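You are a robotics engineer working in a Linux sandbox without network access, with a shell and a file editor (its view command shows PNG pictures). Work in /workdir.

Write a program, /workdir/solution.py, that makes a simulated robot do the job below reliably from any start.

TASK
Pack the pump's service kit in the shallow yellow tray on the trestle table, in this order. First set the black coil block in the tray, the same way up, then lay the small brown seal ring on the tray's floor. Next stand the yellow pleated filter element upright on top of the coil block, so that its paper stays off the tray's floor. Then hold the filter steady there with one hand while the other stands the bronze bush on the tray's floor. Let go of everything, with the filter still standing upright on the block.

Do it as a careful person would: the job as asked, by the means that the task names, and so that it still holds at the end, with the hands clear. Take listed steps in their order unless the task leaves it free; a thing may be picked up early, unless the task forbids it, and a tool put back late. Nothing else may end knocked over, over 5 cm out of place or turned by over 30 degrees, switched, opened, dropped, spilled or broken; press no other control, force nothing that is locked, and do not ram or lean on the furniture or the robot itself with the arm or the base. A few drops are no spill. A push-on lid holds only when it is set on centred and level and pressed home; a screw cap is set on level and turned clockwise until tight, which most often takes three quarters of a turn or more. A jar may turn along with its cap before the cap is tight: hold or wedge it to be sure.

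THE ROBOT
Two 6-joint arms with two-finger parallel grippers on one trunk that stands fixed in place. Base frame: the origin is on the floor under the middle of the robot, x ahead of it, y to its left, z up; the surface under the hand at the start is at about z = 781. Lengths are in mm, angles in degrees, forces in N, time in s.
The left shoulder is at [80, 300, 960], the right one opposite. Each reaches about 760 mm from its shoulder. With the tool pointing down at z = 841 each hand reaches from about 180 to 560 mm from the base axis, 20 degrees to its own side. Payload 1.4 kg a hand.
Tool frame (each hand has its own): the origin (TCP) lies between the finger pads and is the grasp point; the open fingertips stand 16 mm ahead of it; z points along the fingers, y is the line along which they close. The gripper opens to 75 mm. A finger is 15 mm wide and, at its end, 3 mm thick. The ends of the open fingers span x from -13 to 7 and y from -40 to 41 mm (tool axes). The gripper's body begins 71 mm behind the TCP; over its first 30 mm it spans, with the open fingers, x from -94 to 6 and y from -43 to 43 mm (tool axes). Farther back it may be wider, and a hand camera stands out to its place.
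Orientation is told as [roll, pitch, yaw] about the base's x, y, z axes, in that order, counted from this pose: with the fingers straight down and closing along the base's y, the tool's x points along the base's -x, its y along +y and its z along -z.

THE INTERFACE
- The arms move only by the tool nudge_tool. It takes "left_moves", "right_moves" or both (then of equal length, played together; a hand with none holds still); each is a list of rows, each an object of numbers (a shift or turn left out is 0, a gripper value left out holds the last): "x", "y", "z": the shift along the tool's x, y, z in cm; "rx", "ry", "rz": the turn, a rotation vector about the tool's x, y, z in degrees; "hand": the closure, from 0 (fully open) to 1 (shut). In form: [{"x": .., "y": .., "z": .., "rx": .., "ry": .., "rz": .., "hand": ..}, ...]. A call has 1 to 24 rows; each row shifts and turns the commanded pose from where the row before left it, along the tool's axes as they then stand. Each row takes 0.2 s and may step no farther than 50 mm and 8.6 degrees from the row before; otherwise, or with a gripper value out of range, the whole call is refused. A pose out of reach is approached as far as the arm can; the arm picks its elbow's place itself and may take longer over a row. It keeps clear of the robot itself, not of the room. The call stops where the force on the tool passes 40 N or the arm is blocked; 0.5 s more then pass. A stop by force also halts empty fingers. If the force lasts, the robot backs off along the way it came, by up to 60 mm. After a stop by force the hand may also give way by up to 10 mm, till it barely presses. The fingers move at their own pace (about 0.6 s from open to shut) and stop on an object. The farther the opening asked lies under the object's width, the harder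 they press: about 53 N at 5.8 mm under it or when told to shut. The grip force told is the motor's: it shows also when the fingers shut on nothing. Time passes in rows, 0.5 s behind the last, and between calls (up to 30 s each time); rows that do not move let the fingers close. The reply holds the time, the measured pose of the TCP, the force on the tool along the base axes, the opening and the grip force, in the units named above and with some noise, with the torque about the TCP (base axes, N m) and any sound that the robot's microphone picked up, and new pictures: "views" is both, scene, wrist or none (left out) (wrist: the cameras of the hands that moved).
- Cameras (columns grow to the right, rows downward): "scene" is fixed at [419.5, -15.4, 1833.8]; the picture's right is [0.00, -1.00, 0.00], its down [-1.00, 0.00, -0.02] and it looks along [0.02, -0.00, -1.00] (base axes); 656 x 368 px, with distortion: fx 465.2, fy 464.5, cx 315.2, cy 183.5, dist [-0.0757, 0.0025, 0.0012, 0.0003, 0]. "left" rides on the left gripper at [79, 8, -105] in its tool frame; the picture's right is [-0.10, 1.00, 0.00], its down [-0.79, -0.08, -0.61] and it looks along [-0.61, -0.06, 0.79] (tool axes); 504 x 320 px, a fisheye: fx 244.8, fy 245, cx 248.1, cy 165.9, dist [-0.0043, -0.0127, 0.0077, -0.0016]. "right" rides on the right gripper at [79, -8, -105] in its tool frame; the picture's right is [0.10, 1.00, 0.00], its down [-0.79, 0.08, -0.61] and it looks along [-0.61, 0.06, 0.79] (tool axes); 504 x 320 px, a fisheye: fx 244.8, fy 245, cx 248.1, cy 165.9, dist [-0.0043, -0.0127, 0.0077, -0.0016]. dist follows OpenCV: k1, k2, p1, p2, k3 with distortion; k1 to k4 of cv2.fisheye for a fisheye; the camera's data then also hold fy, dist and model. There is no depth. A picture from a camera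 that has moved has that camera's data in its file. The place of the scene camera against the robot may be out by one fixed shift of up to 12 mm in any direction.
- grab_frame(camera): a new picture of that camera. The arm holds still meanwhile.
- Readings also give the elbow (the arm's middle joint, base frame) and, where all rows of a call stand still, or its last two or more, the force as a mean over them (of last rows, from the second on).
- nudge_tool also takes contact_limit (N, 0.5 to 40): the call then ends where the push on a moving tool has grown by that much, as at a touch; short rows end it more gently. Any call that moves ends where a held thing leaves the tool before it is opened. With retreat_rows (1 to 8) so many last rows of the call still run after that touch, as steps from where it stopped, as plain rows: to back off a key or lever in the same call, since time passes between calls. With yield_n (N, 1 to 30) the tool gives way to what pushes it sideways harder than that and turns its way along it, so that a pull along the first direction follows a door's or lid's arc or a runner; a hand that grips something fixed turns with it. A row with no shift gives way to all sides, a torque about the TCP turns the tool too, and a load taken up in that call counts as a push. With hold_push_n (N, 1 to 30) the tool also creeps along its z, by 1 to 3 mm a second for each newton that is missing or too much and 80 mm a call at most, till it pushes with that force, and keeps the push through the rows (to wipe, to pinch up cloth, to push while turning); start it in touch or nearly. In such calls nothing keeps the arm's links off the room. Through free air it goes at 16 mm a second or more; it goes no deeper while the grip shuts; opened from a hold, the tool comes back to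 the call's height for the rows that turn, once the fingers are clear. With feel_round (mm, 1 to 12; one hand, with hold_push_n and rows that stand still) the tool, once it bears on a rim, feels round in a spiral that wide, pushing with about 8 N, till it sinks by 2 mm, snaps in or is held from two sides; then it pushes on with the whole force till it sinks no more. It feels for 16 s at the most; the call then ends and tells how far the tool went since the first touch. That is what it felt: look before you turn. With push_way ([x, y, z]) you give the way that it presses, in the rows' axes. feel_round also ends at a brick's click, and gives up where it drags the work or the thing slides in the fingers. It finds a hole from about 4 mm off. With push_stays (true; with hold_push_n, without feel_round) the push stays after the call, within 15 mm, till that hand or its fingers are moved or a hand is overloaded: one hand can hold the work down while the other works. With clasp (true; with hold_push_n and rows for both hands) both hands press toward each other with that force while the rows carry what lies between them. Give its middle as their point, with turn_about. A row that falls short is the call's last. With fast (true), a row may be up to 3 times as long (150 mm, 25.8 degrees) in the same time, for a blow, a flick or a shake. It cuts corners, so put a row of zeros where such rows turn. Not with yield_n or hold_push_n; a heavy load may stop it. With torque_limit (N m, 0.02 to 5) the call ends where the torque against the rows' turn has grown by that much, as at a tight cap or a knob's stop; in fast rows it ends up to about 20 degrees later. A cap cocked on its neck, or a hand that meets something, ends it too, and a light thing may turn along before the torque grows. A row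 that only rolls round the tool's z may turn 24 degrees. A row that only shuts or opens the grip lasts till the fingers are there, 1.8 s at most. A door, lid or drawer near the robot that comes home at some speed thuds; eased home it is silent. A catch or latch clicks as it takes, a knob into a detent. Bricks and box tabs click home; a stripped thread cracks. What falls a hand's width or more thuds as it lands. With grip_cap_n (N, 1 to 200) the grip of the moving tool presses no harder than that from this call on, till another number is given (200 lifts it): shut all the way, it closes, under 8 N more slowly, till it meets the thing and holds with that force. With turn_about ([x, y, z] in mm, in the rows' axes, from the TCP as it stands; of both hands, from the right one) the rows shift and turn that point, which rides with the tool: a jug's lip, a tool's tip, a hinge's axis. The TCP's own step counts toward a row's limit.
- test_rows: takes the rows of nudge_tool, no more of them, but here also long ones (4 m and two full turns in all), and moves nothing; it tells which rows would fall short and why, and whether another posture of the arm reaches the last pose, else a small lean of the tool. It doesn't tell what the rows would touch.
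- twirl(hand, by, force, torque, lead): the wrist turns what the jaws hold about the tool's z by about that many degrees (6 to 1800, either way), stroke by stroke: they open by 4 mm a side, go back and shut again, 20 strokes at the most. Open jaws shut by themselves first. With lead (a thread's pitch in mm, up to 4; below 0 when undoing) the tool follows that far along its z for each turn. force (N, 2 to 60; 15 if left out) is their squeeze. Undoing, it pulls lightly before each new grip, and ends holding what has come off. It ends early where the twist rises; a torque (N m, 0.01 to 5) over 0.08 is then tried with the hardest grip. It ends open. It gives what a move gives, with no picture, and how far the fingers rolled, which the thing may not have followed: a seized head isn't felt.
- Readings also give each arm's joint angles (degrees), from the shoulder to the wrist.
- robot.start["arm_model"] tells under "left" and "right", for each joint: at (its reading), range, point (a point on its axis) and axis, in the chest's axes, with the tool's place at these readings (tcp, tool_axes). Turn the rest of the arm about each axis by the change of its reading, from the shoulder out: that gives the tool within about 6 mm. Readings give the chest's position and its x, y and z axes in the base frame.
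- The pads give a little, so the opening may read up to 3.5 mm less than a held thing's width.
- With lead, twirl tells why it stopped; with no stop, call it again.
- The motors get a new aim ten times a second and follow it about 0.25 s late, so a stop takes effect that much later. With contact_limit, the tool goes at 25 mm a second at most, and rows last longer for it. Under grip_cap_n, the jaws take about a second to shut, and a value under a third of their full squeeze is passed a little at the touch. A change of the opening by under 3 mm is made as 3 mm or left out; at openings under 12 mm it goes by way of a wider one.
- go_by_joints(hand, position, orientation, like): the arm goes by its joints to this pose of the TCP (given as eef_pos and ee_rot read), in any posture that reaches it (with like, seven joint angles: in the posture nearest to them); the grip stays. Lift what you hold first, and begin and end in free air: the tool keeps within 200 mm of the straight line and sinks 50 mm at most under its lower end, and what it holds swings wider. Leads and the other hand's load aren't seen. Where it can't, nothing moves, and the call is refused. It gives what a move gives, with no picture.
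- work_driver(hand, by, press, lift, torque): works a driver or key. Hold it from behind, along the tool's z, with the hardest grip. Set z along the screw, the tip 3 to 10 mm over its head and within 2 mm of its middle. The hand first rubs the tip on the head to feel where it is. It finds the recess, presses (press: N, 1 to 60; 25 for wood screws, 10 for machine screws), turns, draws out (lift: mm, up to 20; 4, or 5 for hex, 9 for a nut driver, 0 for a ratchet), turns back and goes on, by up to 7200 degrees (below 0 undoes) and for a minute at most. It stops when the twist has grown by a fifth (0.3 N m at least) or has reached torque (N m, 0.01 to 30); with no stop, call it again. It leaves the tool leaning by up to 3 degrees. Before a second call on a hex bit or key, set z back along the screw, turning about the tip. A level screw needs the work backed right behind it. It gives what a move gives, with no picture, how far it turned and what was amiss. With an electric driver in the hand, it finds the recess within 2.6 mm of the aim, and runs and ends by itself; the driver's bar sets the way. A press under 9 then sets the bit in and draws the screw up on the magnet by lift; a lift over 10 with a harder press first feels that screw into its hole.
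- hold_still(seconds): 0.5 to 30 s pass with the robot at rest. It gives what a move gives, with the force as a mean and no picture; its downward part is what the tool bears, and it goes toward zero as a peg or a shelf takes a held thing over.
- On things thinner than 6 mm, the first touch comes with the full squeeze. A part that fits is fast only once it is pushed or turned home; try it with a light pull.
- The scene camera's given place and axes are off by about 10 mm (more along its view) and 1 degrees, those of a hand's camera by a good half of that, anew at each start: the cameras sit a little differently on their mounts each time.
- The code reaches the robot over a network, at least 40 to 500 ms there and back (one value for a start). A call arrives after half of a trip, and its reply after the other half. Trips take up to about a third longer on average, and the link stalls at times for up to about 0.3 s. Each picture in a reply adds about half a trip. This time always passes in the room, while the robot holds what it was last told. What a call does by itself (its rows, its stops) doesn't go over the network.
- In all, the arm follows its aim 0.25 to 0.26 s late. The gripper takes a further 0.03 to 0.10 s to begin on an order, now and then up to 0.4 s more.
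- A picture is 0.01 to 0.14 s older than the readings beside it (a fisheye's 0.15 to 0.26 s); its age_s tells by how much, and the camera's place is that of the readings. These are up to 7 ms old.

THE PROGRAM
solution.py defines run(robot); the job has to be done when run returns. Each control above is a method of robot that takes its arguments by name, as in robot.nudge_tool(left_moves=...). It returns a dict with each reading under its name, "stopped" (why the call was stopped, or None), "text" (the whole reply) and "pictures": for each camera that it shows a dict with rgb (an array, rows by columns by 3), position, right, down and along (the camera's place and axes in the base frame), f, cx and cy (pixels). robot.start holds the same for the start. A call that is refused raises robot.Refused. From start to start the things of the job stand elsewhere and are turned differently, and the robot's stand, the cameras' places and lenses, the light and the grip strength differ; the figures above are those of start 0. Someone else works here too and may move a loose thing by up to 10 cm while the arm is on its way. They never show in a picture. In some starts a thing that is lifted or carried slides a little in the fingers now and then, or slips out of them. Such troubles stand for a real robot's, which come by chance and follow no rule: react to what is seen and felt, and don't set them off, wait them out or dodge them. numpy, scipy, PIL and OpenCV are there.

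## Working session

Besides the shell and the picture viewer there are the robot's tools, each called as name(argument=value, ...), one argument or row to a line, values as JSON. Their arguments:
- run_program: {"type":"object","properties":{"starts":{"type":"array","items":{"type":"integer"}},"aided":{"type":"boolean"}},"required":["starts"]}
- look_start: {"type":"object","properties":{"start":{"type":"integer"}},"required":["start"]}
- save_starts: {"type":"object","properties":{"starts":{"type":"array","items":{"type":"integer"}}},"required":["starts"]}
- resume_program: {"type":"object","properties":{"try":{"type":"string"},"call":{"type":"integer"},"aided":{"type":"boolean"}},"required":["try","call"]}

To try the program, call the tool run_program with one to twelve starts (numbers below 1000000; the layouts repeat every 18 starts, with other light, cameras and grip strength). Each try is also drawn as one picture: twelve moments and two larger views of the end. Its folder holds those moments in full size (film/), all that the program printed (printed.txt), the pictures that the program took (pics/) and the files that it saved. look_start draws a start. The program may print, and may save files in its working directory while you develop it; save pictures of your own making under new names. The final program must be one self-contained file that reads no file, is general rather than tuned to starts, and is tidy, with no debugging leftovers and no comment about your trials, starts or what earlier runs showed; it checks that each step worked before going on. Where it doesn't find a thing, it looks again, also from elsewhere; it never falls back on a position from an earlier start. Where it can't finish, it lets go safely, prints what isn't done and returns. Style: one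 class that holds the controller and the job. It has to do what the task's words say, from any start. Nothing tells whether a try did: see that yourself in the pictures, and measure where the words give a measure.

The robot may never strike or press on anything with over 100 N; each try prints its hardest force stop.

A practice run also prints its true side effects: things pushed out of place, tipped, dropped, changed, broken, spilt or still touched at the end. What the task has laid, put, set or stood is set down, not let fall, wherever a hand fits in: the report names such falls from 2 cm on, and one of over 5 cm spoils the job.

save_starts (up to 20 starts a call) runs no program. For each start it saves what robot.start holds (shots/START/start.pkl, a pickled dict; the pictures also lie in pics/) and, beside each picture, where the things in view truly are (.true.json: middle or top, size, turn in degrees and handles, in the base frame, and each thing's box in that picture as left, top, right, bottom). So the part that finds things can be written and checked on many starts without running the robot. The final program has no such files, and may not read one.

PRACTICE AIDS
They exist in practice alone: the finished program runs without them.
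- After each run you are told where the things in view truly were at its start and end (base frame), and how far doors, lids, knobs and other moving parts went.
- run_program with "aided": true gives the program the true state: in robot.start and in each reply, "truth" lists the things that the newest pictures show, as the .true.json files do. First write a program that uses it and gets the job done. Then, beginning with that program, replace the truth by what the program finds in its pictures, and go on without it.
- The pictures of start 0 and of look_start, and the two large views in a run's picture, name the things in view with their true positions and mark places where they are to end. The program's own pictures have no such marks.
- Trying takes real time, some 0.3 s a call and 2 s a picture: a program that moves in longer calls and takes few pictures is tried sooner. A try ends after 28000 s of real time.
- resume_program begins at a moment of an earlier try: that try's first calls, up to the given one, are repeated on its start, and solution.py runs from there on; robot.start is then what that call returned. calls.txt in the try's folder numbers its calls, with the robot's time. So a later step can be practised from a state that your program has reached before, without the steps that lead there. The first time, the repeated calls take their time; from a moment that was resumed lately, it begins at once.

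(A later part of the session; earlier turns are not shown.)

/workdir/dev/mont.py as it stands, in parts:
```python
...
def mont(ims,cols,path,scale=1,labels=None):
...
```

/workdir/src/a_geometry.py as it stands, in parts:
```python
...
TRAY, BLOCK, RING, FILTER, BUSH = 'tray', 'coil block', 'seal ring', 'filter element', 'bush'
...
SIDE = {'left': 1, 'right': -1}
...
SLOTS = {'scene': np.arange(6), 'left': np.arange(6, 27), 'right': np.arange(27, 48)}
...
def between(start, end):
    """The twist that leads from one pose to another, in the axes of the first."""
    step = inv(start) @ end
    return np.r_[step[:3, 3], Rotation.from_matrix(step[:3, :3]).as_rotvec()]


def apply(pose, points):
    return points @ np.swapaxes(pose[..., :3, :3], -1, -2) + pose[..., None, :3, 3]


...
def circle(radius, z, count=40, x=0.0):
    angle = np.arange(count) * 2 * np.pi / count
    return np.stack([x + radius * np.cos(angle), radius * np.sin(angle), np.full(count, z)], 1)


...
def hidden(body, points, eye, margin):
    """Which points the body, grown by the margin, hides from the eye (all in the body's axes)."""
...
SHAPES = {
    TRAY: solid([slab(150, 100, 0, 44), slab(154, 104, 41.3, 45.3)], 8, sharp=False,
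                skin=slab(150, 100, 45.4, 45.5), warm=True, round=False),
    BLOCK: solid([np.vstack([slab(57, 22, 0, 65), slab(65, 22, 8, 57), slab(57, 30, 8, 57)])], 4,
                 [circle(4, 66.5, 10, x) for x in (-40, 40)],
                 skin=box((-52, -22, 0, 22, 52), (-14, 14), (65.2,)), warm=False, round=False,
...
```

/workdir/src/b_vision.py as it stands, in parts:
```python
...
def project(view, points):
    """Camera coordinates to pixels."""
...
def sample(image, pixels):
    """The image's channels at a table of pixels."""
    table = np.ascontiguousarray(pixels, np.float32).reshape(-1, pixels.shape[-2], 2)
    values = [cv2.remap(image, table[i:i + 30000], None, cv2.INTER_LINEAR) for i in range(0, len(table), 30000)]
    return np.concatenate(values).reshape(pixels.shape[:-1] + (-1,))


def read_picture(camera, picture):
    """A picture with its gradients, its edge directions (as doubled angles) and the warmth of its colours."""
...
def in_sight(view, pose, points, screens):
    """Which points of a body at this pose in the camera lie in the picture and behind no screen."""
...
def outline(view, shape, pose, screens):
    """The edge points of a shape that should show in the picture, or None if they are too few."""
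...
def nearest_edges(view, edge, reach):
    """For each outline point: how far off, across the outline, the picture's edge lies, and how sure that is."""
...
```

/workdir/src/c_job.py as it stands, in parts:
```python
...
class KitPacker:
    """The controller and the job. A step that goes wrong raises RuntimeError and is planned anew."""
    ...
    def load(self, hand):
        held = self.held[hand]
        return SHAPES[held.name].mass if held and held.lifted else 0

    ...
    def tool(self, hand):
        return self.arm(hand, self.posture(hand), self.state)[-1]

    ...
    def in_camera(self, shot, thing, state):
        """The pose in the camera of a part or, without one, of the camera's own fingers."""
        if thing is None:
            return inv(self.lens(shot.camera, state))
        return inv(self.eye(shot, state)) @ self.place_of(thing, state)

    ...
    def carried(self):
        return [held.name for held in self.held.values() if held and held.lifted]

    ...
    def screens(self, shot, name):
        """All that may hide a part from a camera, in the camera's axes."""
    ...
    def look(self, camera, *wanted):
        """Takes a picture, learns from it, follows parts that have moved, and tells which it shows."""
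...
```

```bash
            spread = [11, 11, 2, 0.01, 0.01, 0.01]
            if name == FILTER and BLOCK in self.things:
                poses.append(self.pose(BLOCK) @ shift(z=65))
        if shot.camera != 'scene':
            poses = [pose for pose in poses if norm(pose[:3, 3] - eye[:3, 3]) < 520]
        if name in self.things:
            poses = [pose for pose in poses + [self.pose(name)] if apart(pose, self.pose(name)) < 150]
        return [shift(z=self.support(name, pose) - pose[2, 3]) @ pose for pose in poses], np.diag(spread)

    def follow(self, view, shot, name, least):
        """Searches a picture for a part and, if it scores at least this much, takes it to be there."""
        eye, screens, shape = self.eye(shot, self.state), self.screens(shot, name), SHAPES[name]
        poses, spread = self.guesses(view, shot, name)
        scans = sorted((scan(view, shape, inv(eye) @ pose, spread, screens) for pose in poses), key=lambda s: -s[0])
        fits = [match(view, shape, pose, np.diag([3, 3, 4, 0.015, 0.015, 0.03]), screens) for _, pose in scans[:6]]
        others = [] if name == TRAY else self.standing(but=name)
        fits = [fit for fit in fits if fit and fit.score > least and fit.share > 0.4
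                and clearance(apply(eye @ fit.pose, np.vstack([shape.corners, shape.middle])), others) > -6]
        if not fits:
            return False
        fit = max(fits, key=lambda fit: fit.score)
        self.locate(name, eye @ fit.pose, 40)
        self.record(shot, self.things[name], fit)
        return True

    def survey(self, hand, bearing, *wanted):
        """Looks over the table along a bearing from three sides, until the wanted parts are all seen."""
        missing = set(wanted)
        for reach, aside, heading, tilt in ((370, 0, 0, 8), (450, -12, 35, 24), (450, 12, -35, 24)):
            self.travel(hand, from_polar(hand, (reach, bearing + aside, 985, heading, tilt)))
            missing -= self.look(hand, *missing)
            if wanted and not missing:
                break
        self.park(hand)
        return missing

    def take_stock(self, *needed):
        """Looks over the whole table with the free arms out of the way, and seeks what is missing."""
        free = [hand for hand in SIDE if not self.held[hand]]
        for hand in free:
            self.park(hand)
        seen = self.look('scene', *(name for name in SHAPES if name in needed or name not in self.things))
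        missing = {name for name in needed if name not in self.things}
        for inward, hand in product((25, 55, 0), free):
            if missing:
                missing = self.survey(hand, -inward * SIDE[hand], *missing)
        if missing:
            raise RuntimeError('not found: ' + ', '.join(sorted(missing)))
        return seen

    # ------------------------------------------------------------ moving

    def nudge(self, hand, rows, **options):
        """Plays rows; tells why they were stopped, if they were."""
        for first in range(0, len(rows), 24):
            reply = self.robot.nudge_tool(**{hand + '_moves': rows[first:first + 24]}, **options)
            self.reading.update(reply)
            held = self.held[hand]
            if held and self.reading[hand + '_opening'] < SHAPES[held.name].width - 12:
                self.held[hand] = None
                del self.things[held.name]
                raise RuntimeError(f'the {held.name} has left the fingers')
            if reply['stopped']:
                return reply['stopped']
        return None

    def command(self, hand, tool):
        """What the motors must read for the tool to be truly at this pose."""
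        joints = joints_for(hand, inv(self.base(hand, self.state)) @ tool)
        return links(hand, joints - self.joint_errors(hand, weight_torques(hand, joints, self.load(hand)), self.state))[-1]

    def move(self, hand, path, pace=12, **options):
        """Moves through true tool poses, by at most so many mm a row."""
        rows, last = [], self.motor_pose(hand)
        for tool in path:
            origin, whole = last, between(last, self.command(hand, tool))
            count = int(max(norm(whole[:3]) / pace, np.degrees(norm(whole[3:])) / 7)) + 1
            for i in range(1, count + 1):
                aim = origin @ twist(whole * i / count)
                step, last = between(last, aim), aim
                rows.append(dict(zip(('x', 'y', 'z', 'rx', 'ry', 'rz'), np.r_[step[:3] / 10, np.degrees(step[3:])].tolist())))
        return self.nudge(hand, rows + [{}, {}], **options)

    def settle(self, hand, tool, within=1.0, **options):
        """Moves straight to a pose and corrects until the soft arm is truly there."""
        for _ in range(5):
            miss = between(self.tool(hand), tool)
            if norm(miss[:3]) < within and np.degrees(norm(miss[3:])) < 0.8 * within:
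                return
            stopped = self.move(hand, [tool], **options)
            if stopped:
                raise RuntimeError(f'the {hand} arm was stopped: {stopped}')
        if norm(between(self.tool(hand), tool)[:3]) > within + 3:
            raise RuntimeError(f'the {hand} arm does not get to its pose')

    def margins(self, hand, tools):
        """How many degrees each joint has to spare at these poses."""
        joints = joints_for(hand, inv(self.base(hand, self.state)) @ tools) - self.state[SLOTS[hand][:6]]
        return np.minimum(joints - JOINT_RANGE[0], JOINT_RANGE[1] - joints)

    def obstacles(self, hand, but=None):
        other, = (other for other in SIDE if other != hand)
        return self.standing(but) + self.keep_out + self.arm_bodies(other)

    def within_reach(self, hand, polar):
        """The pose nearest to a polar one that the arm can take, by drawing in and tilting."""
        changes = sorted(product(range(-160, 81, 20), range(-30, 41, 10)), key=lambda c: abs(c[0]) + 2.5 * abs(c[1]))
        for reach, tilt in changes:
            changed = polar + (reach, 0, 0, 0, tilt)
            if self.margins(hand, from_polar(hand, changed)).min() > -3:
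                return changed
        return polar

    def travel(self, hand, goal):
        """Goes up, across and down to a pose, no higher than it takes to pass everything well."""
        points, held = gripper(hand, self.gap(hand)).points, self.held[hand]
        if held:
            points = np.vstack([points, apply(held.grip, BODIES[held.name].points)])
        obstacles = self.obstacles(hand) + [(TABLE_TOP, shift(z=TABLE))]
        start, end = to_polar(hand, self.tool(hand)), to_polar(hand, goal)
        best, route = -np.inf, None
        for top in np.arange(max(start[2], end[2]), 1120, 20):
            stops = [start, *(self.within_reach(hand, np.r_[p[:2], top, p[3:]]) for p in (start, end)), end]
            legs = []
            for a, b in zip(stops, stops[1:]):
                whole = between(from_polar(hand, a), from_polar(hand, b))
                count = int(max(norm(whole[:3]) / 22, np.degrees(norm(whole[3:])) / 5)) + 2
                legs.append(np.array([from_polar(hand, p) for p in np.linspace(a, b, count)]))
            if self.margins(hand, np.vstack(legs)[1:]).min() < -8:
                continue
            up, across, down = (clearance(apply(leg, points), obstacles) for leg in legs)
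            room = min(up.min() + max(0, 30 - up[0]), across.min(), down.min() + max(0, 30 - down[-1]))
            if room > best + 1:
                best, route = room, legs
            if room > 27:
                break
        if best < 10:
            raise RuntimeError(f'the {hand} arm finds no clear way')
        route[-1][-1] = goal
        for leg in route:
            if norm(between(self.tool(hand), leg[-1]) * [1, 1, 1, 100, 100, 100]) > 6:
                stopped = self.move(hand, leg[1:], pace=32)
                if stopped:
                    raise RuntimeError(f'the {hand} arm was stopped: {stopped}')

    def park(self, hand):
        goal = from_polar(hand, (290, 22 * SIDE[hand], 975, -50 * SIDE[hand], 5))
        if norm(between(self.tool(hand), goal)[:3]) > 30:
            self.travel(hand, goal)

    def open_to(self, hand, opening):
        if abs(self.reading[hand + '_opening'] - opening) > 3:
            self.nudge(hand, [{'hand': 1 - opening / 75}, {}, {}])

    # ------------------------------------------------------------ planning

    @staticmethod
    def grips(name):
        """A part's pose in the tool for each tilt of the hand."""
        shape = SHAPES[name]
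        return [shift(*shape.pad) @ inv(tool_pose((0, 0, shape.pinch), 0, tilt)) for tilt in TILTS]

    @staticmethod
    def clear_opening(name):
        return min(75, SHAPES[name].width + 20)

    def holds(self, hand, name, pose, grips, obstacles):
        """For each grip, the cost of the best way to have the hand on a part at this pose, and the part's pose spun to suit."""
        if SHAPES[name].round and pose[2, 2] > 0.9:
            spins = np.arange(-90, 91, 15) + to_polar(hand, pose)[1] - yaw_of(pose)
        else:
            spins = (0, 180)
        spun = np.array([pose @ turn('z', spin) for spin in spins])
        tools = spun[None] @ inv(grips)[:, None]
        ways = np.stack([tools, tools @ shift(z=-STANDOFF / 2), tools @ shift(z=-STANDOFF),
                         shift(z=HOVER) @ tools, shift(z=55) @ tools], 2)
        margins = self.margins(hand, ways)
        margins[:, :, -1] += 6
        margins = margins.min(2)
        possible = margins.min(-1) > 0
        points = apply(ways[possible], gripper(hand, self.clear_opening(name)).points)
        room = np.zeros(possible.shape)
        over_ground = points[..., gripper(hand, self.clear_opening(name)).points[:, 2] < -60, 2] - self.support(name, pose @ shift(z=-65))
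        room[possible] = np.minimum(clearance(points, obstacles), over_ground.min(-1)).min(-1)
        costs = (1.5 * (np.maximum(0, 1 - margins / 25) ** 2).sum(-1) + 2.5 * np.maximum(0, 1.25 - room / 20) ** 2
                 + (np.arccos(-tools[..., 2, 2].clip(-1, 1)) / 1.2) ** 2 + 0.3 * (1 - margins[..., 5] / 112) ** 2)
        costs[room < 5] = np.inf
        return costs.min(1), spun[costs.argmin(1)]

    def is_free(self, name, pose, room):
        others = self.standing(but=name)
        return clearance(apply(pose, BODIES[name].points), others + self.keep_out) > room

    def tray_spots(self, name, room, yaws=(0,)):
        floor = self.pose(TRAY) @ shift(z=TRAY_FLOOR)
        spots = (floor @ shift(u, v) @ turn('z', yaw) for u, v, yaw in product(range(-100, 101, 25), range(-50, 51, 25), yaws))
        return [spot for spot in spots if self.lies_over(TRAY, spot, TRAY_INSIDE) and self.is_free(name, spot, room)]

    def choose_roles(self):
        """Which hand will steady the filter, and where the other will then stand the bush."""
        self.holder, self.helper = sorted(SIDE, key=lambda hand: apart(shoulder(hand), self.pose(TRAY)))
        corners = [spot for spot in self.tray_spots(BUSH, 15) if not self.lies_over(TRAY, spot, (70, 40))]
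        for _ in SIDE:
            obstacles = [(BODIES[TRAY], self.pose(TRAY))] + self.keep_out
            costs = [self.holds(self.helper, BUSH, spot, self.grips(BUSH), obstacles)[0].min()
                     + apart(spot, shoulder(self.helper)) / 100 for spot in corners]
            if np.isfinite(min(costs)):
                self.bush_spot = inv(self.pose(TRAY)) @ corners[np.argmin(costs)]
                return
            self.holder, self.helper = self.helper, self.holder
        raise RuntimeError('no hand reaches into the tray')

    def goals(self, name):
        """The poses at which a part may end, each with a cost."""
        if name == FILTER:
            return [(0, self.pose(BLOCK) @ shift(z=65))]
        bush_spot = self.pose(TRAY) @ self.bush_spot
        if name == BUSH:
            return [(apart(spot, bush_spot) / 150, spot) for spot in self.tray_spots(BUSH, 12)]
        if name == RING:
            return [(max(0, 1 - apart(spot, bush_spot) / 130) * 3, spot) for spot in self.tray_spots(RING, 12)
                    if apart(spot, bush_spot) > 75]
        goals = []
        for spot in self.tray_spots(BLOCK, 14, (-30, 0, 30, 60, 90, 120)):
            room = clearance(apply(bush_spot, BODIES[BUSH].points), [(BODIES[BLOCK], spot)], 80.0)
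            if apart(spot, bush_spot) > 115 and room > 40:
                reach = apart(spot, shoulder(self.holder))
                goals.append((max(0, 1 - apart(spot, bush_spot) / 170) * 4 + (80 - room) / 40 + ((reach - 500) / 120) ** 2, spot))
        return sorted(goals, key=lambda goal: goal[0])[:40]

    def relay_spots(self, name):
        """Free places on the table, near both arms, where one hand can leave a part for the other."""
        spots = [shift(x, y, TABLE) for x, y in product(*(np.arange(*ends, 30) for ends in WORK_AREA))
                 if (self.free_table @ (x, y, 1)).max() < 0]
        spots = [spot for spot in spots if not self.lies_over(TRAY, spot, TRAY_INSIDE) and self.is_free(RING if name == BLOCK else name, spot, 35)]
        spots = sorted(spots, key=lambda spot: max(apart(spot, shoulder(hand)) for hand in SIDE))[:14]
        if name == BLOCK:
            spots = [spot @ turn('z', yaw) for spot in spots for yaw in range(0, 180, 30)]
        return [spot for spot in spots if self.is_free(name, spot, 20)]

    def plan(self, name, finishers):
        """The next carry of a part: straight to a goal, or to a place from where it gets there better."""
        grips, pose, goals = self.grips(name), self.pose(name), self.goals(name)
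        obstacles = self.standing(but=name) + self.keep_out
        pick = {hand: self.holds(hand, name, pose, grips, obstacles)[0] for hand in SIDE}
        put = {hand: np.min([np.full(len(grips), np.inf)] + [cost + self.holds(hand, name, goal, grips, obstacles)[0]
                                                             for cost, goal in goals], 0) for hand in finishers}
        options = [(pick[hand] + put[hand], hand, None) for hand in finishers]
        if min(costs.min() for costs, _, _ in options) > min(costs.min() for costs in put.values()) + RELAY_COST:
            for spot in self.relay_spots(name):
                there = {hand: self.holds(hand, name, spot, grips, obstacles)[0] for hand in SIDE}
                onward = min((there[hand] + put[hand]).min() for hand in finishers)
                options += [(pick[hand] + there[hand] + onward + RELAY_COST, hand, spot) for hand in SIDE]
        costs, hand, relay = min(options, key=lambda option: option[0].min())
        if np.isinf(costs.min()):
            raise RuntimeError(f'no hand can take the {name} to its place')
        return Record(hand=hand, grip=grips[costs.argmin()], relay=relay)

    def best_goal(self, hand, name, grip, goals):
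        """Of these goals, the pose at which this grip sets the part down best."""
        obstacles, best, chosen = self.obstacles(hand, but=name), np.inf, None
        for cost, goal in goals:
            (effort,), (spun,) = self.holds(hand, name, goal, [grip], obstacles)
            if cost + effort < best:
                best, chosen = cost + effort, spun
        if chosen is None:
            raise RuntimeError(f'the {hand} hand cannot have the {name} there')
        return chosen

    # ------------------------------------------------------------ handling

    def grasp(self, hand, name, grip, pose=None):
        """Comes up to a part along the fingers, looking and correcting twice on the way, and grips it."""
        shape = SHAPES[name]
        if pose is None:
            pose = self.best_goal(hand, name, grip, [(0, self.pose(name))])
        self.open_to(hand, self.clear_opening(name))
        self.travel(hand, pose @ inv(grip) @ shift(z=-STANDOFF))
        for back in (STANDOFF, STANDOFF / 2):
            self.settle(hand, pose @ inv(grip) @ shift(z=-back), 3 if back == STANDOFF else 1.5)
            if name not in self.look(hand, name):
                del self.things[name]
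                raise RuntimeError(f'the {name} is not where it was')
            planned, pose = pose, aligned(name, self.pose(name), pose)
            if norm(between(planned, pose) * [1, 1, 1, 80, 80, 80]) > 15:
                raise RuntimeError(f'the {name} has moved')
            self.settle(hand, pose @ inv(grip) @ shift(z=-back), 2)
        self.settle(hand, pose @ inv(grip), 0.9, pace=8)
        self.nudge(hand, [{'hand': 1}, {}, {}, {}], grip_cap_n=shape.squeeze)
        if not -10 < self.reading[hand + '_opening'] - shape.width < 6:
            raise RuntimeError(f'the fingers did not close on the {name}')
        grip = inv(self.tool(hand)) @ pose
        grip[1, 3] -= (grip @ shift(z=shape.pinch))[1, 3]
        self.held[hand] = Record(name=name, grip=grip, lifted=False)

    def set_down(self, hand, goals):
        """Carries the held part to the best of its goals, which are asked for anew after each look, and lowers it."""
        held = self.held[hand]
        for _ in range(4):
            goal = self.best_goal(hand, held.name, held.grip, goals())
            self.travel(hand, shift(z=HOVER) @ goal @ inv(held.grip))
            self.look('scene')
            self.look(hand)
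            nearest = min((spot for _, spot in goals()), key=lambda spot: norm(between(goal, aligned(held.name, spot, goal)) * [1, 1, 1, 80, 80, 80]), default=None)
            if nearest is not None and apart(goal, nearest) < 8:
                break
        else:
            raise RuntimeError(f'the place for the {held.name} keeps moving')
        goal = aligned(held.name, nearest, goal)
        self.settle(hand, shift(z=HOVER - 5) @ goal @ inv(held.grip), 2)
        self.settle(hand, shift(z=7) @ goal @ inv(held.grip), 1)
        self.move(hand, [shift(z=-2) @ goal @ inv(held.grip)], pace=3)
        for _ in range(2):
            if (self.tool(hand) @ held.grip)[2, 3] > goal[2, 3] + 1:
                self.move(hand, [shift(z=-3) @ self.tool(hand)], pace=3)

    def let_go(self, hand):
        """Opens the fingers and draws them back along their length."""
        held, self.held[hand] = self.held[hand], None
        if held.lifted:
            self.locate(held.name, self.tool(hand) @ held.grip, 3)
        self.open_to(hand, self.clear_opening(held.name))
        self.move(hand, [self.tool(hand) @ shift(z=-STANDOFF)])

    def carry(self, name, leg):
        hand = leg.hand
        self.grasp(hand, name, leg.grip)
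        self.held[hand].lifted = True
        self.move(hand, [shift(z=HOVER) @ self.tool(hand)], pace=8)
        self.look(hand)
        self.set_down(hand, lambda: self.goals(name) if leg.relay is None else [(0, leg.relay)])
        self.let_go(hand)
        if name not in self.look(hand, name):
            del self.things[name]
            raise RuntimeError(f'the {name} is not where it was set down')

    def steady_filter(self, leg):
        """Takes hold of the standing filter in a way that leaves the other hand room for the bush."""
        tool = self.best_goal(leg.hand, BUSH, leg.grip, self.goals(BUSH)) @ inv(leg.grip)
        obstacles = self.obstacles(self.holder, but=FILTER)
        obstacles += [(gripper(leg.hand, self.clear_opening(BUSH)), pose)
                      for pose in (tool, shift(z=60) @ tool, tool @ shift(z=-STANDOFF))]
        grips = self.grips(FILTER)
        costs, poses = self.holds(self.holder, FILTER, self.pose(FILTER), grips, obstacles)
        if np.isinf(costs.min()):
            raise RuntimeError('the filter cannot be held while the bush is set down')
        self.grasp(self.holder, FILTER, grips[costs.argmin()], poses[costs.argmin()])

    def in_place(self, name):
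        if name not in self.things or self.pose(name)[2, 2] < 0.9:
            return False
        pose = self.pose(name)
        if name == FILTER:
            return self.lies_over(BLOCK, pose, (20, 12)) and pose[2, 3] > TABLE + 50
        return self.lies_over(TRAY, pose, TRAY_INSIDE) and pose[2, 3] < TABLE + 20

    def advance(self):
        """Makes one carry toward the first step that is not yet done."""
        name = STEPS[self.finished][0]
        if name == BLOCK or self.bush_spot is None:
            self.choose_roles()
        leg = self.plan(name, [self.helper] if name == BUSH else list(SIDE))
        if self.held[leg.hand]:
            self.let_go(leg.hand)
        if name == BUSH and leg.relay is None and not self.held[self.holder]:
            self.steady_filter(leg)
        self.carry(name, leg)
        if leg.relay is None and self.in_place(name):
            self.finished += 1

    def clear_hands(self):
        """Sets down whatever is carried, then lets go and backs away."""
        for hand, held in self.held.items():
            if held and held.lifted:
                self.set_down(hand, lambda: [(0, spot) for spot in self.relay_spots(held.name)])
                self.let_go(hand)
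            elif not held and self.tool(hand)[2, 3] < 960:
                self.open_to(hand, 75)
                self.move(hand, [self.tool(hand) @ shift(z=-STANDOFF / 2)])

    def calibrate(self):
        self.take_stock()
        names = [name for name in self.things if name != TRAY]
        middle = np.mean([self.pose(name) for name in names], 0) if names else shift(500, 0)
        for hand in SIDE:
            self.survey(hand, to_polar(hand, middle)[1])
        self.take_stock(*SHAPES)
        self.free_table = ConvexHull([self.pose(name)[:2, 3] for name in SHAPES], qhull_options='QJ').equations
        tray = self.pose(TRAY)
        outward = -np.sign((inv(tray) @ middle)[1, 3])
        self.keep_out.append((solid([box((-260, 260), (130 * outward, 420 * outward), (0, 120))], 500), tray))

    def run(self):
        for _ in range(18):
            try:
                if self.free_table is None:
                    self.calibrate()
                if self.finished == len(STEPS):
                    for hand in SIDE:
                        if self.held[hand]:
                            self.let_go(hand)
                self.take_stock(*SHAPES)
                while not all(self.in_place(name) for name, _ in STEPS[:self.finished]):
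                    self.finished -= 1
                if self.finished == len(STEPS):
                    print('The kit is packed.')
                    return
                self.advance()
            except (RuntimeError, self.robot.Refused) as trouble:
                print(f'Trying again: {trouble}.')
                self.clear_hands()
        for _, undone in STEPS[self.finished:]:
            print(f'Not done: {undone}.')


def run(robot):
    KitPacker(robot).run()
E
python - <<'E'
s=open('a_geometry.py').read()
s=s.replace("[[-140, -88, 20, -88, -88, -118], [140, 118, 175, 88, 88, 118]]","[[-130, -75, 30, -80, -80, -112], [130, 110, 162, 80, 80, 112]]")
s=s.replace('''def weight_torques(hand, joints):
    """What the arm's own weight asks of shoulder, elbow and wrist, in N m."""''','''def weight_torques(hand, joints, load):
    """What the weight of the arm and of a load (kg) asks of shoulder, elbow and wrist, in N m."""''')
s=s.replace('''(tool @ shift(-44, 0, -130))[:3, 3]])''','''(tool @ shift(-44, 0, -130))[:3, 3], tool[:3, 3]])''')
s=s.replace('''np.array([out[:2].mean(), out[1:3].mean(), out[3]]), np.array([1, 1, 1.2])''','''np.array([out[:2].mean(), out[1:3].mean(), out[3], out[4]]), np.array([1, 1, 1.2, load])''')
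s=s.replace("squeeze=200)","squeeze=200, mass=0.6)").replace("squeeze=10)","squeeze=10, mass=0.02)").replace("squeeze=25)","squeeze=25, mass=0.1)").replace("squeeze=35)","squeeze=35, mass=0.15)")
s=s.replace('''

# ---------------------------------------------------------------- the robot
''','''TABLE_TOP = solid([slab(1500, 1500, -200, 0)], 5000)


def aligned(name, pose, like):
    """The same placing of a symmetric part, spun about its axis to be most like another pose."""
    r = pose[:3, :3].T @ like[:3, :3]
    spin = np.degrees(np.arctan2(r[1, 0] - r[0, 1], r[0, 0] + r[1, 1]))
    return pose @ turn('z', spin if SHAPES[name].round else 180 * round(spin / 180))


# ---------------------------------------------------------------- the robot
''')
open('a_geometry.py','w').write(s)
s=open('c_job.py').read()
s=s.replace("STANDOFF, HOVER = 70, 25\n","STANDOFF, HOVER = 70, 25\nRELAY_COST = 2.0\n")
open('c_job.py','w').write(s)
E
cat > t_replay.py <<'E'
import sys,pickle,json,time
exec(open('a_geometry.py').read()+open('b_vision.py').read()+open('c_job.py').read())
np.set_printoptions(precision=1,suppress=True,linewidth=200)
NAMES={'kit tray':TRAY,'coil block':BLOCK,'small shaft seal':RING,'filter element':FILTER,'large bronze bush':BUSH}
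run_=sys.argv[1]; i=int(run_.split('start')[1])
L=pickle.load(open(f'../runs/{run_}/log.pkl','rb')); s=pickle.load(open(f'../shots/{i}/start.pkl','rb'))
class R:
    start=s; cur=s
    def grab_frame(self,camera): return self.cur
r=R(); K=KitPacker(r)
orig=K.expect; last={}
def expect(view,shot,name):
    f=orig(view,shot,name); last[name]=f; return f
K.expect=expect
of=K.follow
def follow(view,shot,name,least):
    t=time.time(); ok=of(view,shot,name,least); print('    follow',name,ok,'%.1fs'%(time.time()-t)); return ok
K.follow=follow
print(K.look('scene',*SHAPES))
for tag,c,rep in L:
    for cam in rep['pictures']:
        if tag=='up' : continue
        r.cur=rep; last.clear(); t=time.time(); seen=K.look(cam)
        print(tag,cam,' '.join('%s %.2f/%.1f%s'%(n[:4],f.score,f.share,'' if n in seen else ' NO' if f.in_place else ' OFF') for n,f in last.items() if f),'%.1fs'%(time.time()-t),flush=True)
for h in SLOTS: print(h,K.state[SLOTS[h]]/K.doubt[SLOTS[h]])
for t in json.load(open(f'../shots/{i}/pics/000_scene.true.json'))['things']:
    if t['name'] in NAMES and NAMES[t['name']] in K.things: print(t['name'],K.pose(NAMES[t['name']])[:3,3]-[*t['centre'][:2],781])
m={}
for seen in K.sightings:
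    e=seen.root@(seen.offset-between(seen.pose,K.in_camera(seen.shot,seen.thing,K.state)))
    m.setdefault(([n for n,t in K.things.items() if t is seen.thing]+['other'])[0],[]).append(e@e)
for n in m: print(n,np.array(m[n]))
E
export OMP_NUM_THREADS=1; python t_replay.py 004_start9 2>&1 | tail -70
```

```text
    follow tray True 0.1s
    follow filter element True 1.3s
    follow coil block True 0.1s
    follow seal ring True 0.9s
    follow bush True 1.2s
{'tray', 'seal ring', 'filter element', 'coil block', 'bush'}
left0 left tray 0.84/0.6 filt 0.47/0.3 coil 0.63/0.8 seal 0.83/0.8 bush 0.71/1.0 1.2s
left1 left tray 0.84/0.3 filt 0.71/0.9 coil 0.69/1.0 seal 0.82/0.9 0.7s
left2 left tray 0.85/0.8 seal 0.81/0.7 bush 0.79/1.0 0.5s
left3 left tray 0.81/0.3 filt 0.68/1.0 coil 0.72/0.9 seal 0.84/0.7 bush 0.72/1.0 0.9s
left4 left tray 0.84/0.3 filt 0.73/1.0 coil 0.58/0.8 seal 0.79/1.0 bush 0.71/1.0 0.9s
left5 left tray 0.85/0.8 filt 0.70/1.0 coil 0.71/1.0 bush 0.73/1.0 0.8s
left6 left tray 0.84/0.6 filt 0.70/0.6 coil 0.63/1.0 bush 0.75/1.0 0.8s
left7 left tray 0.87/0.9 filt 0.62/0.5 coil 0.75/0.6 bush 0.75/1.0 0.8s
left8 left tray 0.85/0.7 filt 0.68/0.7 coil 0.75/0.4 bush 0.78/1.0 0.7s
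left9 left tray 0.83/0.5 filt 0.71/0.9 bush 0.82/0.4 0.6s
left10 left tray 0.85/0.9 filt 0.66/0.7 coil 0.63/0.7 bush 0.68/1.0 0.8s
left11 left tray 0.84/0.9 filt 0.67/0.7 coil 0.62/1.0 bush 0.58/1.0 1.0s
left12 left tray 0.82/0.8 filt 0.49/0.3 coil 0.58/0.5 seal 0.86/1.0 bush 0.57/1.0 1.1s
left13 left tray 0.82/0.6 filt 0.66/0.3 coil 0.61/1.0 seal 0.79/1.0 bush 0.57/1.0 0.8s
left14 left tray 0.89/0.8 filt 0.59/0.4 coil 0.57/1.0 bush 0.55/0.5 0.6s
left15 left tray 0.84/0.7 filt 0.53/0.3 coil 0.65/0.8 seal 0.83/0.7 bush 0.72/1.0 0.9s
back scene tray 0.91/0.8 filt 0.78/1.0 coil 0.56/1.0 seal 0.73/1.0 bush 0.66/1.0 1.0s
back left tray 0.85/0.5 filt 0.71/0.3 coil 0.54/0.8 seal 0.71/1.0 bush 0.54/1.0 1.5s
right0 right tray 0.88/0.7 filt 0.60/0.3 coil 0.54/0.1 seal 0.65/1.0 bush 0.69/0.8 1.7s
right1 right tray 0.86/0.7 filt 0.80/0.6 coil 0.51/0.2 seal 0.60/0.9 1.4s
right2 right tray 0.85/0.4 coil 0.49/1.0 bush 0.82/0.7 0.8s
right3 right tray 0.85/0.7 filt 0.79/1.0 coil 0.56/0.3 bush 0.71/0.9 1.1s
right4 right tray 0.88/0.8 filt 0.75/1.0 coil 0.66/0.3 bush 0.60/1.0 1.1s
right5 right tray 0.79/0.6 filt 0.77/1.0 coil 0.49/0.7 seal 0.70/1.0 bush 0.74/0.9 1.1s
right6 right tray 0.86/0.6 filt 0.71/0.4 coil 0.55/1.0 bush 0.74/1.0 1.3s
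right7 right tray 0.86/0.5 filt 0.66/0.3 coil 0.47/0.7 seal 0.58/1.0 bush 0.70/0.8 1.7s
right8 right tray 0.82/0.3 filt 0.75/0.8 coil 0.48/1.0 seal 0.75/0.8 bush 0.78/1.0 1.7s
right9 right tray 0.73/0.2 filt 0.75/0.9 coil 0.45/1.0 bush 0.77/0.2 1.5s
right10 right tray 0.85/0.5 filt 0.74/1.0 coil 0.51/1.0 seal 0.70/1.0 bush 0.72/0.9 1.8s
right11 right tray 0.90/0.6 filt 0.73/1.0 coil 0.51/0.9 seal 0.56/1.0 bush 0.57/0.8 1.3s
right12 right tray 0.89/0.9 filt 0.57/0.3 coil 0.56/0.6 seal 0.56/1.0 bush 0.56/0.8 1.2s
right13 right tray 0.92/0.9 filt 0.47/0.3 coil 0.46/0.4 seal 0.56/1.0 bush 0.62/0.6 1.2s
right14 right tray 0.87/0.5 filt 0.58/0.2 coil 0.54/1.0 seal 0.70/1.0 bush 0.69/0.7 1.3s
right15 right tray 0.91/0.7 filt 0.68/0.3 coil 0.52/0.2 seal 0.65/1.0 bush 0.71/0.9 1.6s
back scene tray 0.93/1.0 filt 0.78/1.0 coil 0.54/1.0 seal 0.74/1.0 bush 0.68/1.0 1.9s
back right tray 0.90/0.6 filt 0.63/0.7 coil 0.48/0.8 bush 0.52/0.6 1.7s
scene [ 0.7  0.5 -0.3  0.4 -0.1  0.2]
left [ 0.4 -0.8 -0.2 -1.1  0.8  0.4  0.2 -0.3 -0.4 -0.5  0.1 -0.4  0.1 -0.8  0.2 -0.4  0.1  0.2 -1.9  0.7  0.7]
right [-0.3 -0.8 -0.1 -0.6  0.1 -0.2 -0.2 -0.5 -0.6 -0.   0.2  0.7 -0.7 -0.2 -0.2 -0.5  0.1  0.1 -0.3 -0.8 -0.7]
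coil block [ 7.7 -2.3 -0.2]
kit tray [ 5.9 -2.4  1. ]
small shaft seal [ 7.6 -1.4 -0.1]
filter element [ 8.4 -3.2 -0.2]
large bronze bush [ 7.6 -2.6 -0.5]
tray [  1.5   0.3   0.5   0.3   1.1   0.6   6.5   0.8   3.7   1.8   2.1   1.2   1.    1.1   0.7   1.7   0.5   1.    0.5 107.3  47.4   2.7  69.4  35.9  18.   55.7  22.    1.3   0.7   1.9   3.7   9.1   3.9
   2.1   5.1   3.4   3.7]
filter element [0.8 3.2 0.9 3.  0.5 2.4 0.4 2.2 1.4 0.6 0.5 0.2 0.2 0.3 0.1 0.5 0.7 0.  0.8 1.2 2.9 0.9 2.5 0.5 3.3 0.9 1.4 0.4 0.1 0.1 0.4 0.5 0.8 0.6 1.3]
coil block [0.5 0.8 1.5 3.8 0.4 3.  0.9 5.7 0.5 0.5 0.2 0.2 0.3 1.  1.9 0.3 0.4 0.4 0.5 0.8 1.8 1.2 1.5 1.2 1.1 1.4 0.9 0.1 0.7 0.6 0.8 1.  0.3 0.3 2.1]
seal ring [1.2 0.2 0.5 1.3 0.2 2.  0.6 0.2 0.3 1.  1.  0.3 0.1 1.8 0.4 0.6 0.  0.3 0.3 0.3 0.4 0.3 0.8]
bush [0.  0.6 0.8 3.1 0.1 3.4 0.2 1.9 2.  1.1 0.4 0.3 0.4 0.2 0.7 0.5 0.1 0.4 0.8 0.7 2.9 3.  1.7 0.9 2.9 1.5 0.3 0.3 0.4 0.8 0.7 1.2 0.2 0.  1. ]
other [0.3 0.1 0.4 0.2 0.3 0.4 0.8 0.6]
```

```bash
cd /workdir/src; cat > dev_draw.py <<'E'
def overlay(K, view, shot, scale=2, gamma=0.7):
    im = cv2.resize(np.uint8(255*(view.rgb/255.)**gamma), None, fx=scale, fy=scale, interpolation=cv2.INTER_CUBIC)
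    eye = K.eye(shot, K.state)
    items = [(n, K.pose(n), (0,255,0)) for n in K.things if n not in K.carried()]
    items += [(h.name, K.tool(k) @ h.grip, (0,255,255)) for k, h in K.held.items() if h and h.lifted]
    for n, pose, col in items:
        e = outline(view, SHAPES[n], inv(eye) @ pose, K.screens(shot, n))
        if e:
            for u in e.pixels: cv2.circle(im, (int((u[0]+.5)*scale), int((u[1]+.5)*scale)), 1 if scale>1 else 0, col, -1 if scale<3 else 1)
    return im
E
cat > t_rep2.py <<'E'
import sys,pickle,json,time
sys.path.insert(0,'../dev'); from mont import mont
exec(open('a_geometry.py').read()+open('b_vision.py').read()+open('c_job.py').read()+open('dev_draw.py').read())
np.set_printoptions(precision=1,suppress=True,linewidth=200)
run_=sys.argv[1]; i=int(run_.split('start')[1])
L=pickle.load(open(f'../runs/{run_}/log.pkl','rb')); s=pickle.load(open(f'../shots/{i}/start.pkl','rb'))
class R:
    start=s; cur=s
    def grab_frame(self,camera): return self.cur
r=R(); K=KitPacker(r); K.look('scene',*SHAPES); keep=[]
for tag,c,rep in L:
    for cam in rep['pictures']:
        if tag=='up' : continue
        r.cur=rep; n=len(K.sightings); K.look(cam)
        if len(K.sightings)>n: keep.append((tag,cam,rep,K.sightings[-1].shot))
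ims=[]
for tag,cam,rep,shot in keep:
    if tag in sys.argv[2:]:
        K.reading.update(rep); ims.append(overlay(K,read_picture(cam,rep['pictures'][cam]),shot))
        for seen in K.sightings:
            if seen.shot is shot and seen.thing is K.things[TRAY]: print(tag,(seen.offset-between(seen.pose,K.in_camera(seen.shot,seen.thing,K.state)))*[1,1,1,57,57,57],np.sqrt(np.diag(seen.covariance))*[1,1,1,57,57,57])
mont(ims,2,'../dev/a.png')
E
export OMP_NUM_THREADS=1; python t_rep2.py 004_start9 right1 right3 right6 right7
```

```text
Traceback (most recent call last):
  File "/workdir/src/t_rep2.py", line 21, in <module>
    if seen.shot is shot and seen.thing is K.things[TRAY]: print(tag,(seen.offset-between(seen.pose,K.in_camera(seen.shot,seen.thing,K.state)))*[1,1,1,57,57,57],np.sqrt(np.diag(seen.covariance))*[1,1,1,57,57,57])
                                                                                                                                                                                 ^^^^^^^^^^^^^^^
AttributeError: 'types.SimpleNamespace' object has no attribute 'covariance'
```

View /workdir/dev/a.png

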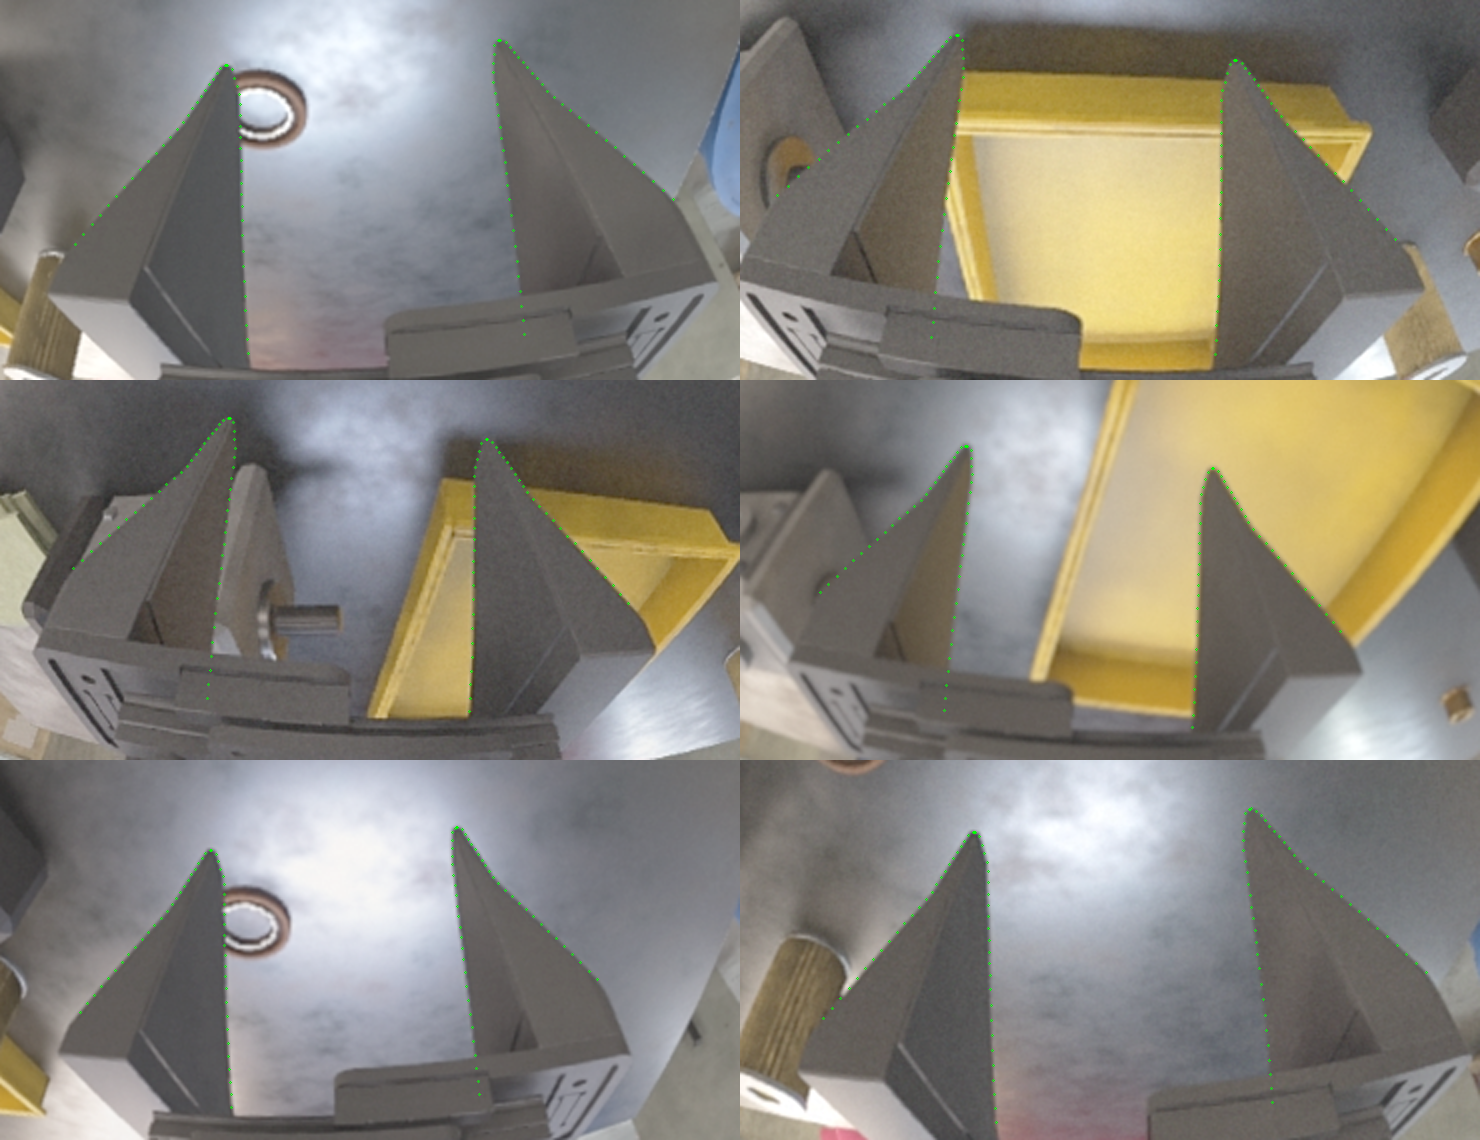

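```bash
cd /workdir/src; cat > t_dims.py <<'E'
import sys,pickle,json,time
sys.path.insert(0,'../dev'); from mont import mont
exec(open('a_geometry.py').read()+open('b_vision.py').read()+open('c_job.py').read()+open('dev_draw.py').read())
np.set_printoptions(precision=2,suppress=True,linewidth=200)
acc={}; hue={}; ims=[]
for run_ in sys.argv[1:]:
  i=int(run_.split('start')[1])
  L=pickle.load(open(f'../runs/{run_}/log.pkl','rb')); s=pickle.load(open(f'../shots/{i}/start.pkl','rb'))
  class R:
    start=s; cur=s
    def grab_frame(self,camera): return self.cur
  r=R(); K=KitPacker(r); K.look('scene',*SHAPES); keep=[]
  for tag,c,rep in L:
    for cam in rep['pictures']:
        if tag=='up' : continue
        r.cur=rep; n=len(K.sightings); seen=K.look(cam)
        if len(K.sightings)>n: keep.append((tag,cam,rep,K.sightings[-1].shot,seen))
  print(run_,len(K.state),[(n[:4],K.pose(n)[2,3].round(1)) for n in K.things])
  for h in SIDE: print(h,K.state[SLOTS[h]]/K.doubt[SLOTS[h]])
  for tag,cam,rep,shot,seen in keep:
    K.reading.update(rep); v=read_picture(cam,rep['pictures'][cam]); eye=K.eye(shot,K.state)
    if tag in('right1','right3','right6','right7') and len(ims)<4: ims.append(overlay(K,v,shot))
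    for n in seen:
        T=inv(eye)@K.pose(n); sh=SHAPES[n]; sc=K.screens(shot,n); e=outline(v,sh,T,sc)
        if not e: continue
        sk=sh.skin[~hidden(sh,sh.skin,inv(T)[:3,3],0)]; sk=sk[in_sight(v,T,sk,sc)]
        if len(sk):
            c=sample(cv2.GaussianBlur(v.rgb.astype(np.float32),(0,0),.6),project(v,apply(T,sk))).mean(0)
            hue.setdefault((n,run_,cam),[]).append([(c[0]-c[2])/(c[0]+c[2]+20),(c[1]-c[2])/(c[0]-c[2]+1e-3)])
        if cam=='scene': continue
        d,w=nearest_edges(v,e,2); P=e.points
        if n==TRAY: out=np.where((np.abs(P[:,0])/150>np.abs(P[:,1])/100)[:,None],P*[1,0,0],P*[0,1,0])
        else: out=P*[1,1,0]
        out=out/norm(out,axis=1)[:,None]; a=(e.slope[:,:3]*out).sum(1); b=e.slope[:,2]
        for k in range(len(P)):
            if n==BLOCK: continue
            z=P[k,2]; key=(n,round(max(abs(P[k,0])-50,abs(P[k,1]))) if n==TRAY else round(norm(P[k,:2])), round(z) if min(abs(z-q) for q in set(sh.corners[:,2]))<.05 else -1)
            acc.setdefault(key,[]).append((a[k],b[k],d[k],w[k]))
for key in sorted(acc):
    A=np.array(acc[key])
    if len(A)<60: continue
    w=A[:,3]/(1+A[:,2]**2); H=A[:,:2].T@(A[:,:2]*w[:,None])+np.eye(2)*3
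    print(key,len(A),'dr,dz',np.linalg.solve(H,A[:,:2].T@(w*A[:,2])),'trust %.2f rms %.2f'%(A[:,3].mean(),np.sqrt(np.average(A[:,2]**2,weights=A[:,3]))))
for k in sorted(hue):
    if k[0] in(RING,BUSH): print(k,np.percentile(hue[k],[5,50,95],axis=0).T.ravel())
mont(ims,2,'../dev/a.png')
E
export OMP_NUM_THREADS=1; python t_dims.py 004_start9 004_start13 004_start2 004_start15
```

```text
004_start9 68 [('tray', np.float64(782.0)), ('filt', np.float64(780.8)), ('coil', np.float64(780.8)), ('seal', np.float64(780.9)), ('bush', np.float64(780.5))]
left [ 0.39 -0.81 -0.19 -1.07  0.77  0.43  0.16 -0.33 -0.4  -0.51  0.13 -0.36  0.05 -0.79  0.23 -0.38  0.12  0.19 -1.89  0.73  0.68]
right [-0.26 -0.78 -0.07 -0.63  0.11 -0.21 -0.19 -0.45 -0.65 -0.04  0.2   0.65 -0.7  -0.23 -0.19 -0.46  0.07  0.11 -0.27 -0.79 -0.73]
004_start13 68 [('tray', np.float64(781.4)), ('filt', np.float64(781.0)), ('coil', np.float64(781.1)), ('seal', np.float64(781.0)), ('bush', np.float64(780.5))]
left [ 0.4  -0.16  0.16  0.2   0.24 -1.09 -0.04 -0.24 -0.52  0.05  0.52 -0.26  0.57 -1.13  0.26  0.8  -0.05 -0.17 -0.46 -0.95 -0.93]
right [-0.02 -0.48  0.62 -0.46 -0.06  0.72 -0.07 -0.58 -0.46 -0.56 -0.   -0.35  0.07 -1.13  0.01  1.43  0.91  0.47 -1.07  1.71 -0.04]
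004_start2 68 [('tray', np.float64(781.4)), ('filt', np.float64(780.9)), ('coil', np.float64(781.1)), ('seal', np.float64(780.8)), ('bush', np.float64(780.8))]
left [ 0.54 -0.58  0.47  0.47  0.46 -0.57 -0.14 -0.22 -0.15  1.03  0.29 -0.23  0.33 -1.02  0.31 -0.    0.12 -0.75 -0.61 -0.36  0.76]
right [ 0.25 -0.75 -0.32 -0.8   0.19  0.25 -0.09 -0.66  0.03 -0.71 -0.16 -0.16 -0.36 -0.38  0.15  1.95  1.31 -0.98  0.57  0.15 -0.11]
004_start15 68 [('tray', np.float64(781.4)), ('filt', np.float64(781.3)), ('coil', np.float64(781.2)), ('seal', np.float64(780.5)), ('bush', np.float64(780.6))]
left [ 0.44 -1.46  0.25  1.32  0.82  0.13  0.38 -0.09  0.33  0.5   0.48 -0.7   0.37 -0.38  0.17  1.03 -0.63  0.03 -1.23 -0.48 -0.31]
right [ 0.01 -0.71  0.27  1.3   0.56 -0.06  0.02 -0.32  0.57 -0.08  0.35 -0.43  0.36 -0.35  0.17  0.85  0.97  0.37  0.21 -0.52 -0.16]
('bush', 12, 34) 2695 dr,dz [-0.34 -0.1 ] trust 1.00 rms 0.65
('bush', 18, -1) 1775 dr,dz [-0.42 -0.01] trust 0.99 rms 0.89
('bush', 18, 34) 3589 dr,dz [ 0.02 -0.11] trust 0.99 rms 0.68
('bush', 22, -1) 169 dr,dz [-0.04 -0.  ] trust 0.99 rms 0.70
('bush', 22, 0) 1583 dr,dz [0.03 0.88] trust 0.99 rms 0.86
('bush', 22, 4) 2306 dr,dz [ 0.05 -0.78] trust 0.98 rms 1.00
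('filter element', 12, 120) 1471 dr,dz [ 0.07 -0.07] trust 0.98 rms 0.80
('filter element', 30, -1) 4139 dr,dz [-0.12  0.01] trust 0.99 rms 0.80
('filter element', 31, -1) 358 dr,dz [-0.39 -0.  ] trust 0.93 rms 1.05
('filter element', 31, 0) 2044 dr,dz [-0.06  1.42] trust 0.96 rms 1.11
('filter element', 31, 3) 2410 dr,dz [-0.25 -0.47] trust 0.97 rms 0.88
('filter element', 31, 117) 1394 dr,dz [-0.17  1.24] trust 0.99 rms 1.36
('filter element', 31, 120) 2835 dr,dz [-0.01 -0.32] trust 0.98 rms 0.72
('seal ring', 18, 10) 2498 dr,dz [-0.16 -0.31] trust 0.99 rms 0.83
('seal ring', 26, -1) 323 dr,dz [-0.04  0.  ] trust 0.99 rms 0.70
('seal ring', 26, 0) 1433 dr,dz [-0.16  0.49] trust 0.91 rms 0.84
('seal ring', 26, 10) 3267 dr,dz [ 0.06 -0.51] trust 0.99 rms 0.88
('tray', 100, -1) 471 dr,dz [-0.47  0.02] trust 1.00 rms 0.76
('tray', 100, 0) 2258 dr,dz [-0.34  0.04] trust 0.99 rms 0.57
('tray', 104, -1) 116 dr,dz [0.03 0.  ] trust 0.99 rms 0.68
('tray', 104, 41) 2682 dr,dz [0.31 0.72] trust 1.00 rms 0.64
('tray', 104, 45) 6834 dr,dz [ 0.23 -0.23] trust 0.97 rms 0.74
('bush', '004_start13', 'left') [0.06 0.2  0.28 0.46 0.62 0.68]
('bush', '004_start13', 'right') [0.18 0.25 0.28 0.55 0.57 0.58]
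('bush', '004_start13', 'scene') [0.29 0.29 0.29 0.55 0.56 0.56]
('bush', '004_start15', 'left') [0.04 0.07 0.22 0.67 0.93 1.31]
('bush', '004_start15', 'right') [0.15 0.25 0.3  0.55 0.59 0.61]
('bush', '004_start15', 'scene') [0.25 0.25 0.25 0.67 0.67 0.67]
('bush', '004_start2', 'left') [0.24 0.25 0.27 0.49 0.53 0.57]
('bush', '004_start2', 'right') [0.08 0.22 0.29 0.52 0.53 0.57]
('bush', '004_start2', 'scene') [0.13 0.13 0.13 0.83 0.83 0.83]
('bush', '004_start9', 'left') [0.13 0.29 0.33 0.52 0.57 0.63]
('bush', '004_start9', 'right') [0.18 0.26 0.29 0.6  0.64 0.71]
('bush', '004_start9', 'scene') [0.26 0.26 0.26 0.63 0.63 0.63]
('seal ring', '004_start13', 'left') [0.12 0.18 0.22 0.19 0.27 0.31]
('seal ring', '004_start13', 'right') [0.12 0.14 0.17 0.28 0.31 0.33]
('seal ring', '004_start13', 'scene') [0.19 0.19 0.19 0.37 0.37 0.37]
('seal ring', '004_start15', 'left') [ 0.01  0.08  0.16 -0.22  0.26  4.36]
('seal ring', '004_start15', 'right') [0.16 0.23 0.25 0.35 0.37 0.38]
('seal ring', '004_start15', 'scene') [0.18 0.18 0.18 0.37 0.37 0.37]
('seal ring', '004_start2', 'left') [0.12 0.19 0.23 0.11 0.22 0.27]
('seal ring', '004_start2', 'right') [0.14 0.18 0.24 0.3  0.33 0.35]
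('seal ring', '004_start2', 'scene') [0.15 0.16 0.16 0.31 0.31 0.31]
('seal ring', '004_start9', 'left') [0.17 0.26 0.27 0.22 0.33 0.35]
('seal ring', '004_start9', 'right') [0.15 0.17 0.2  0.37 0.38 0.39]
('seal ring', '004_start9', 'scene') [0.19 0.2  0.2  0.35 0.35 0.35]
```

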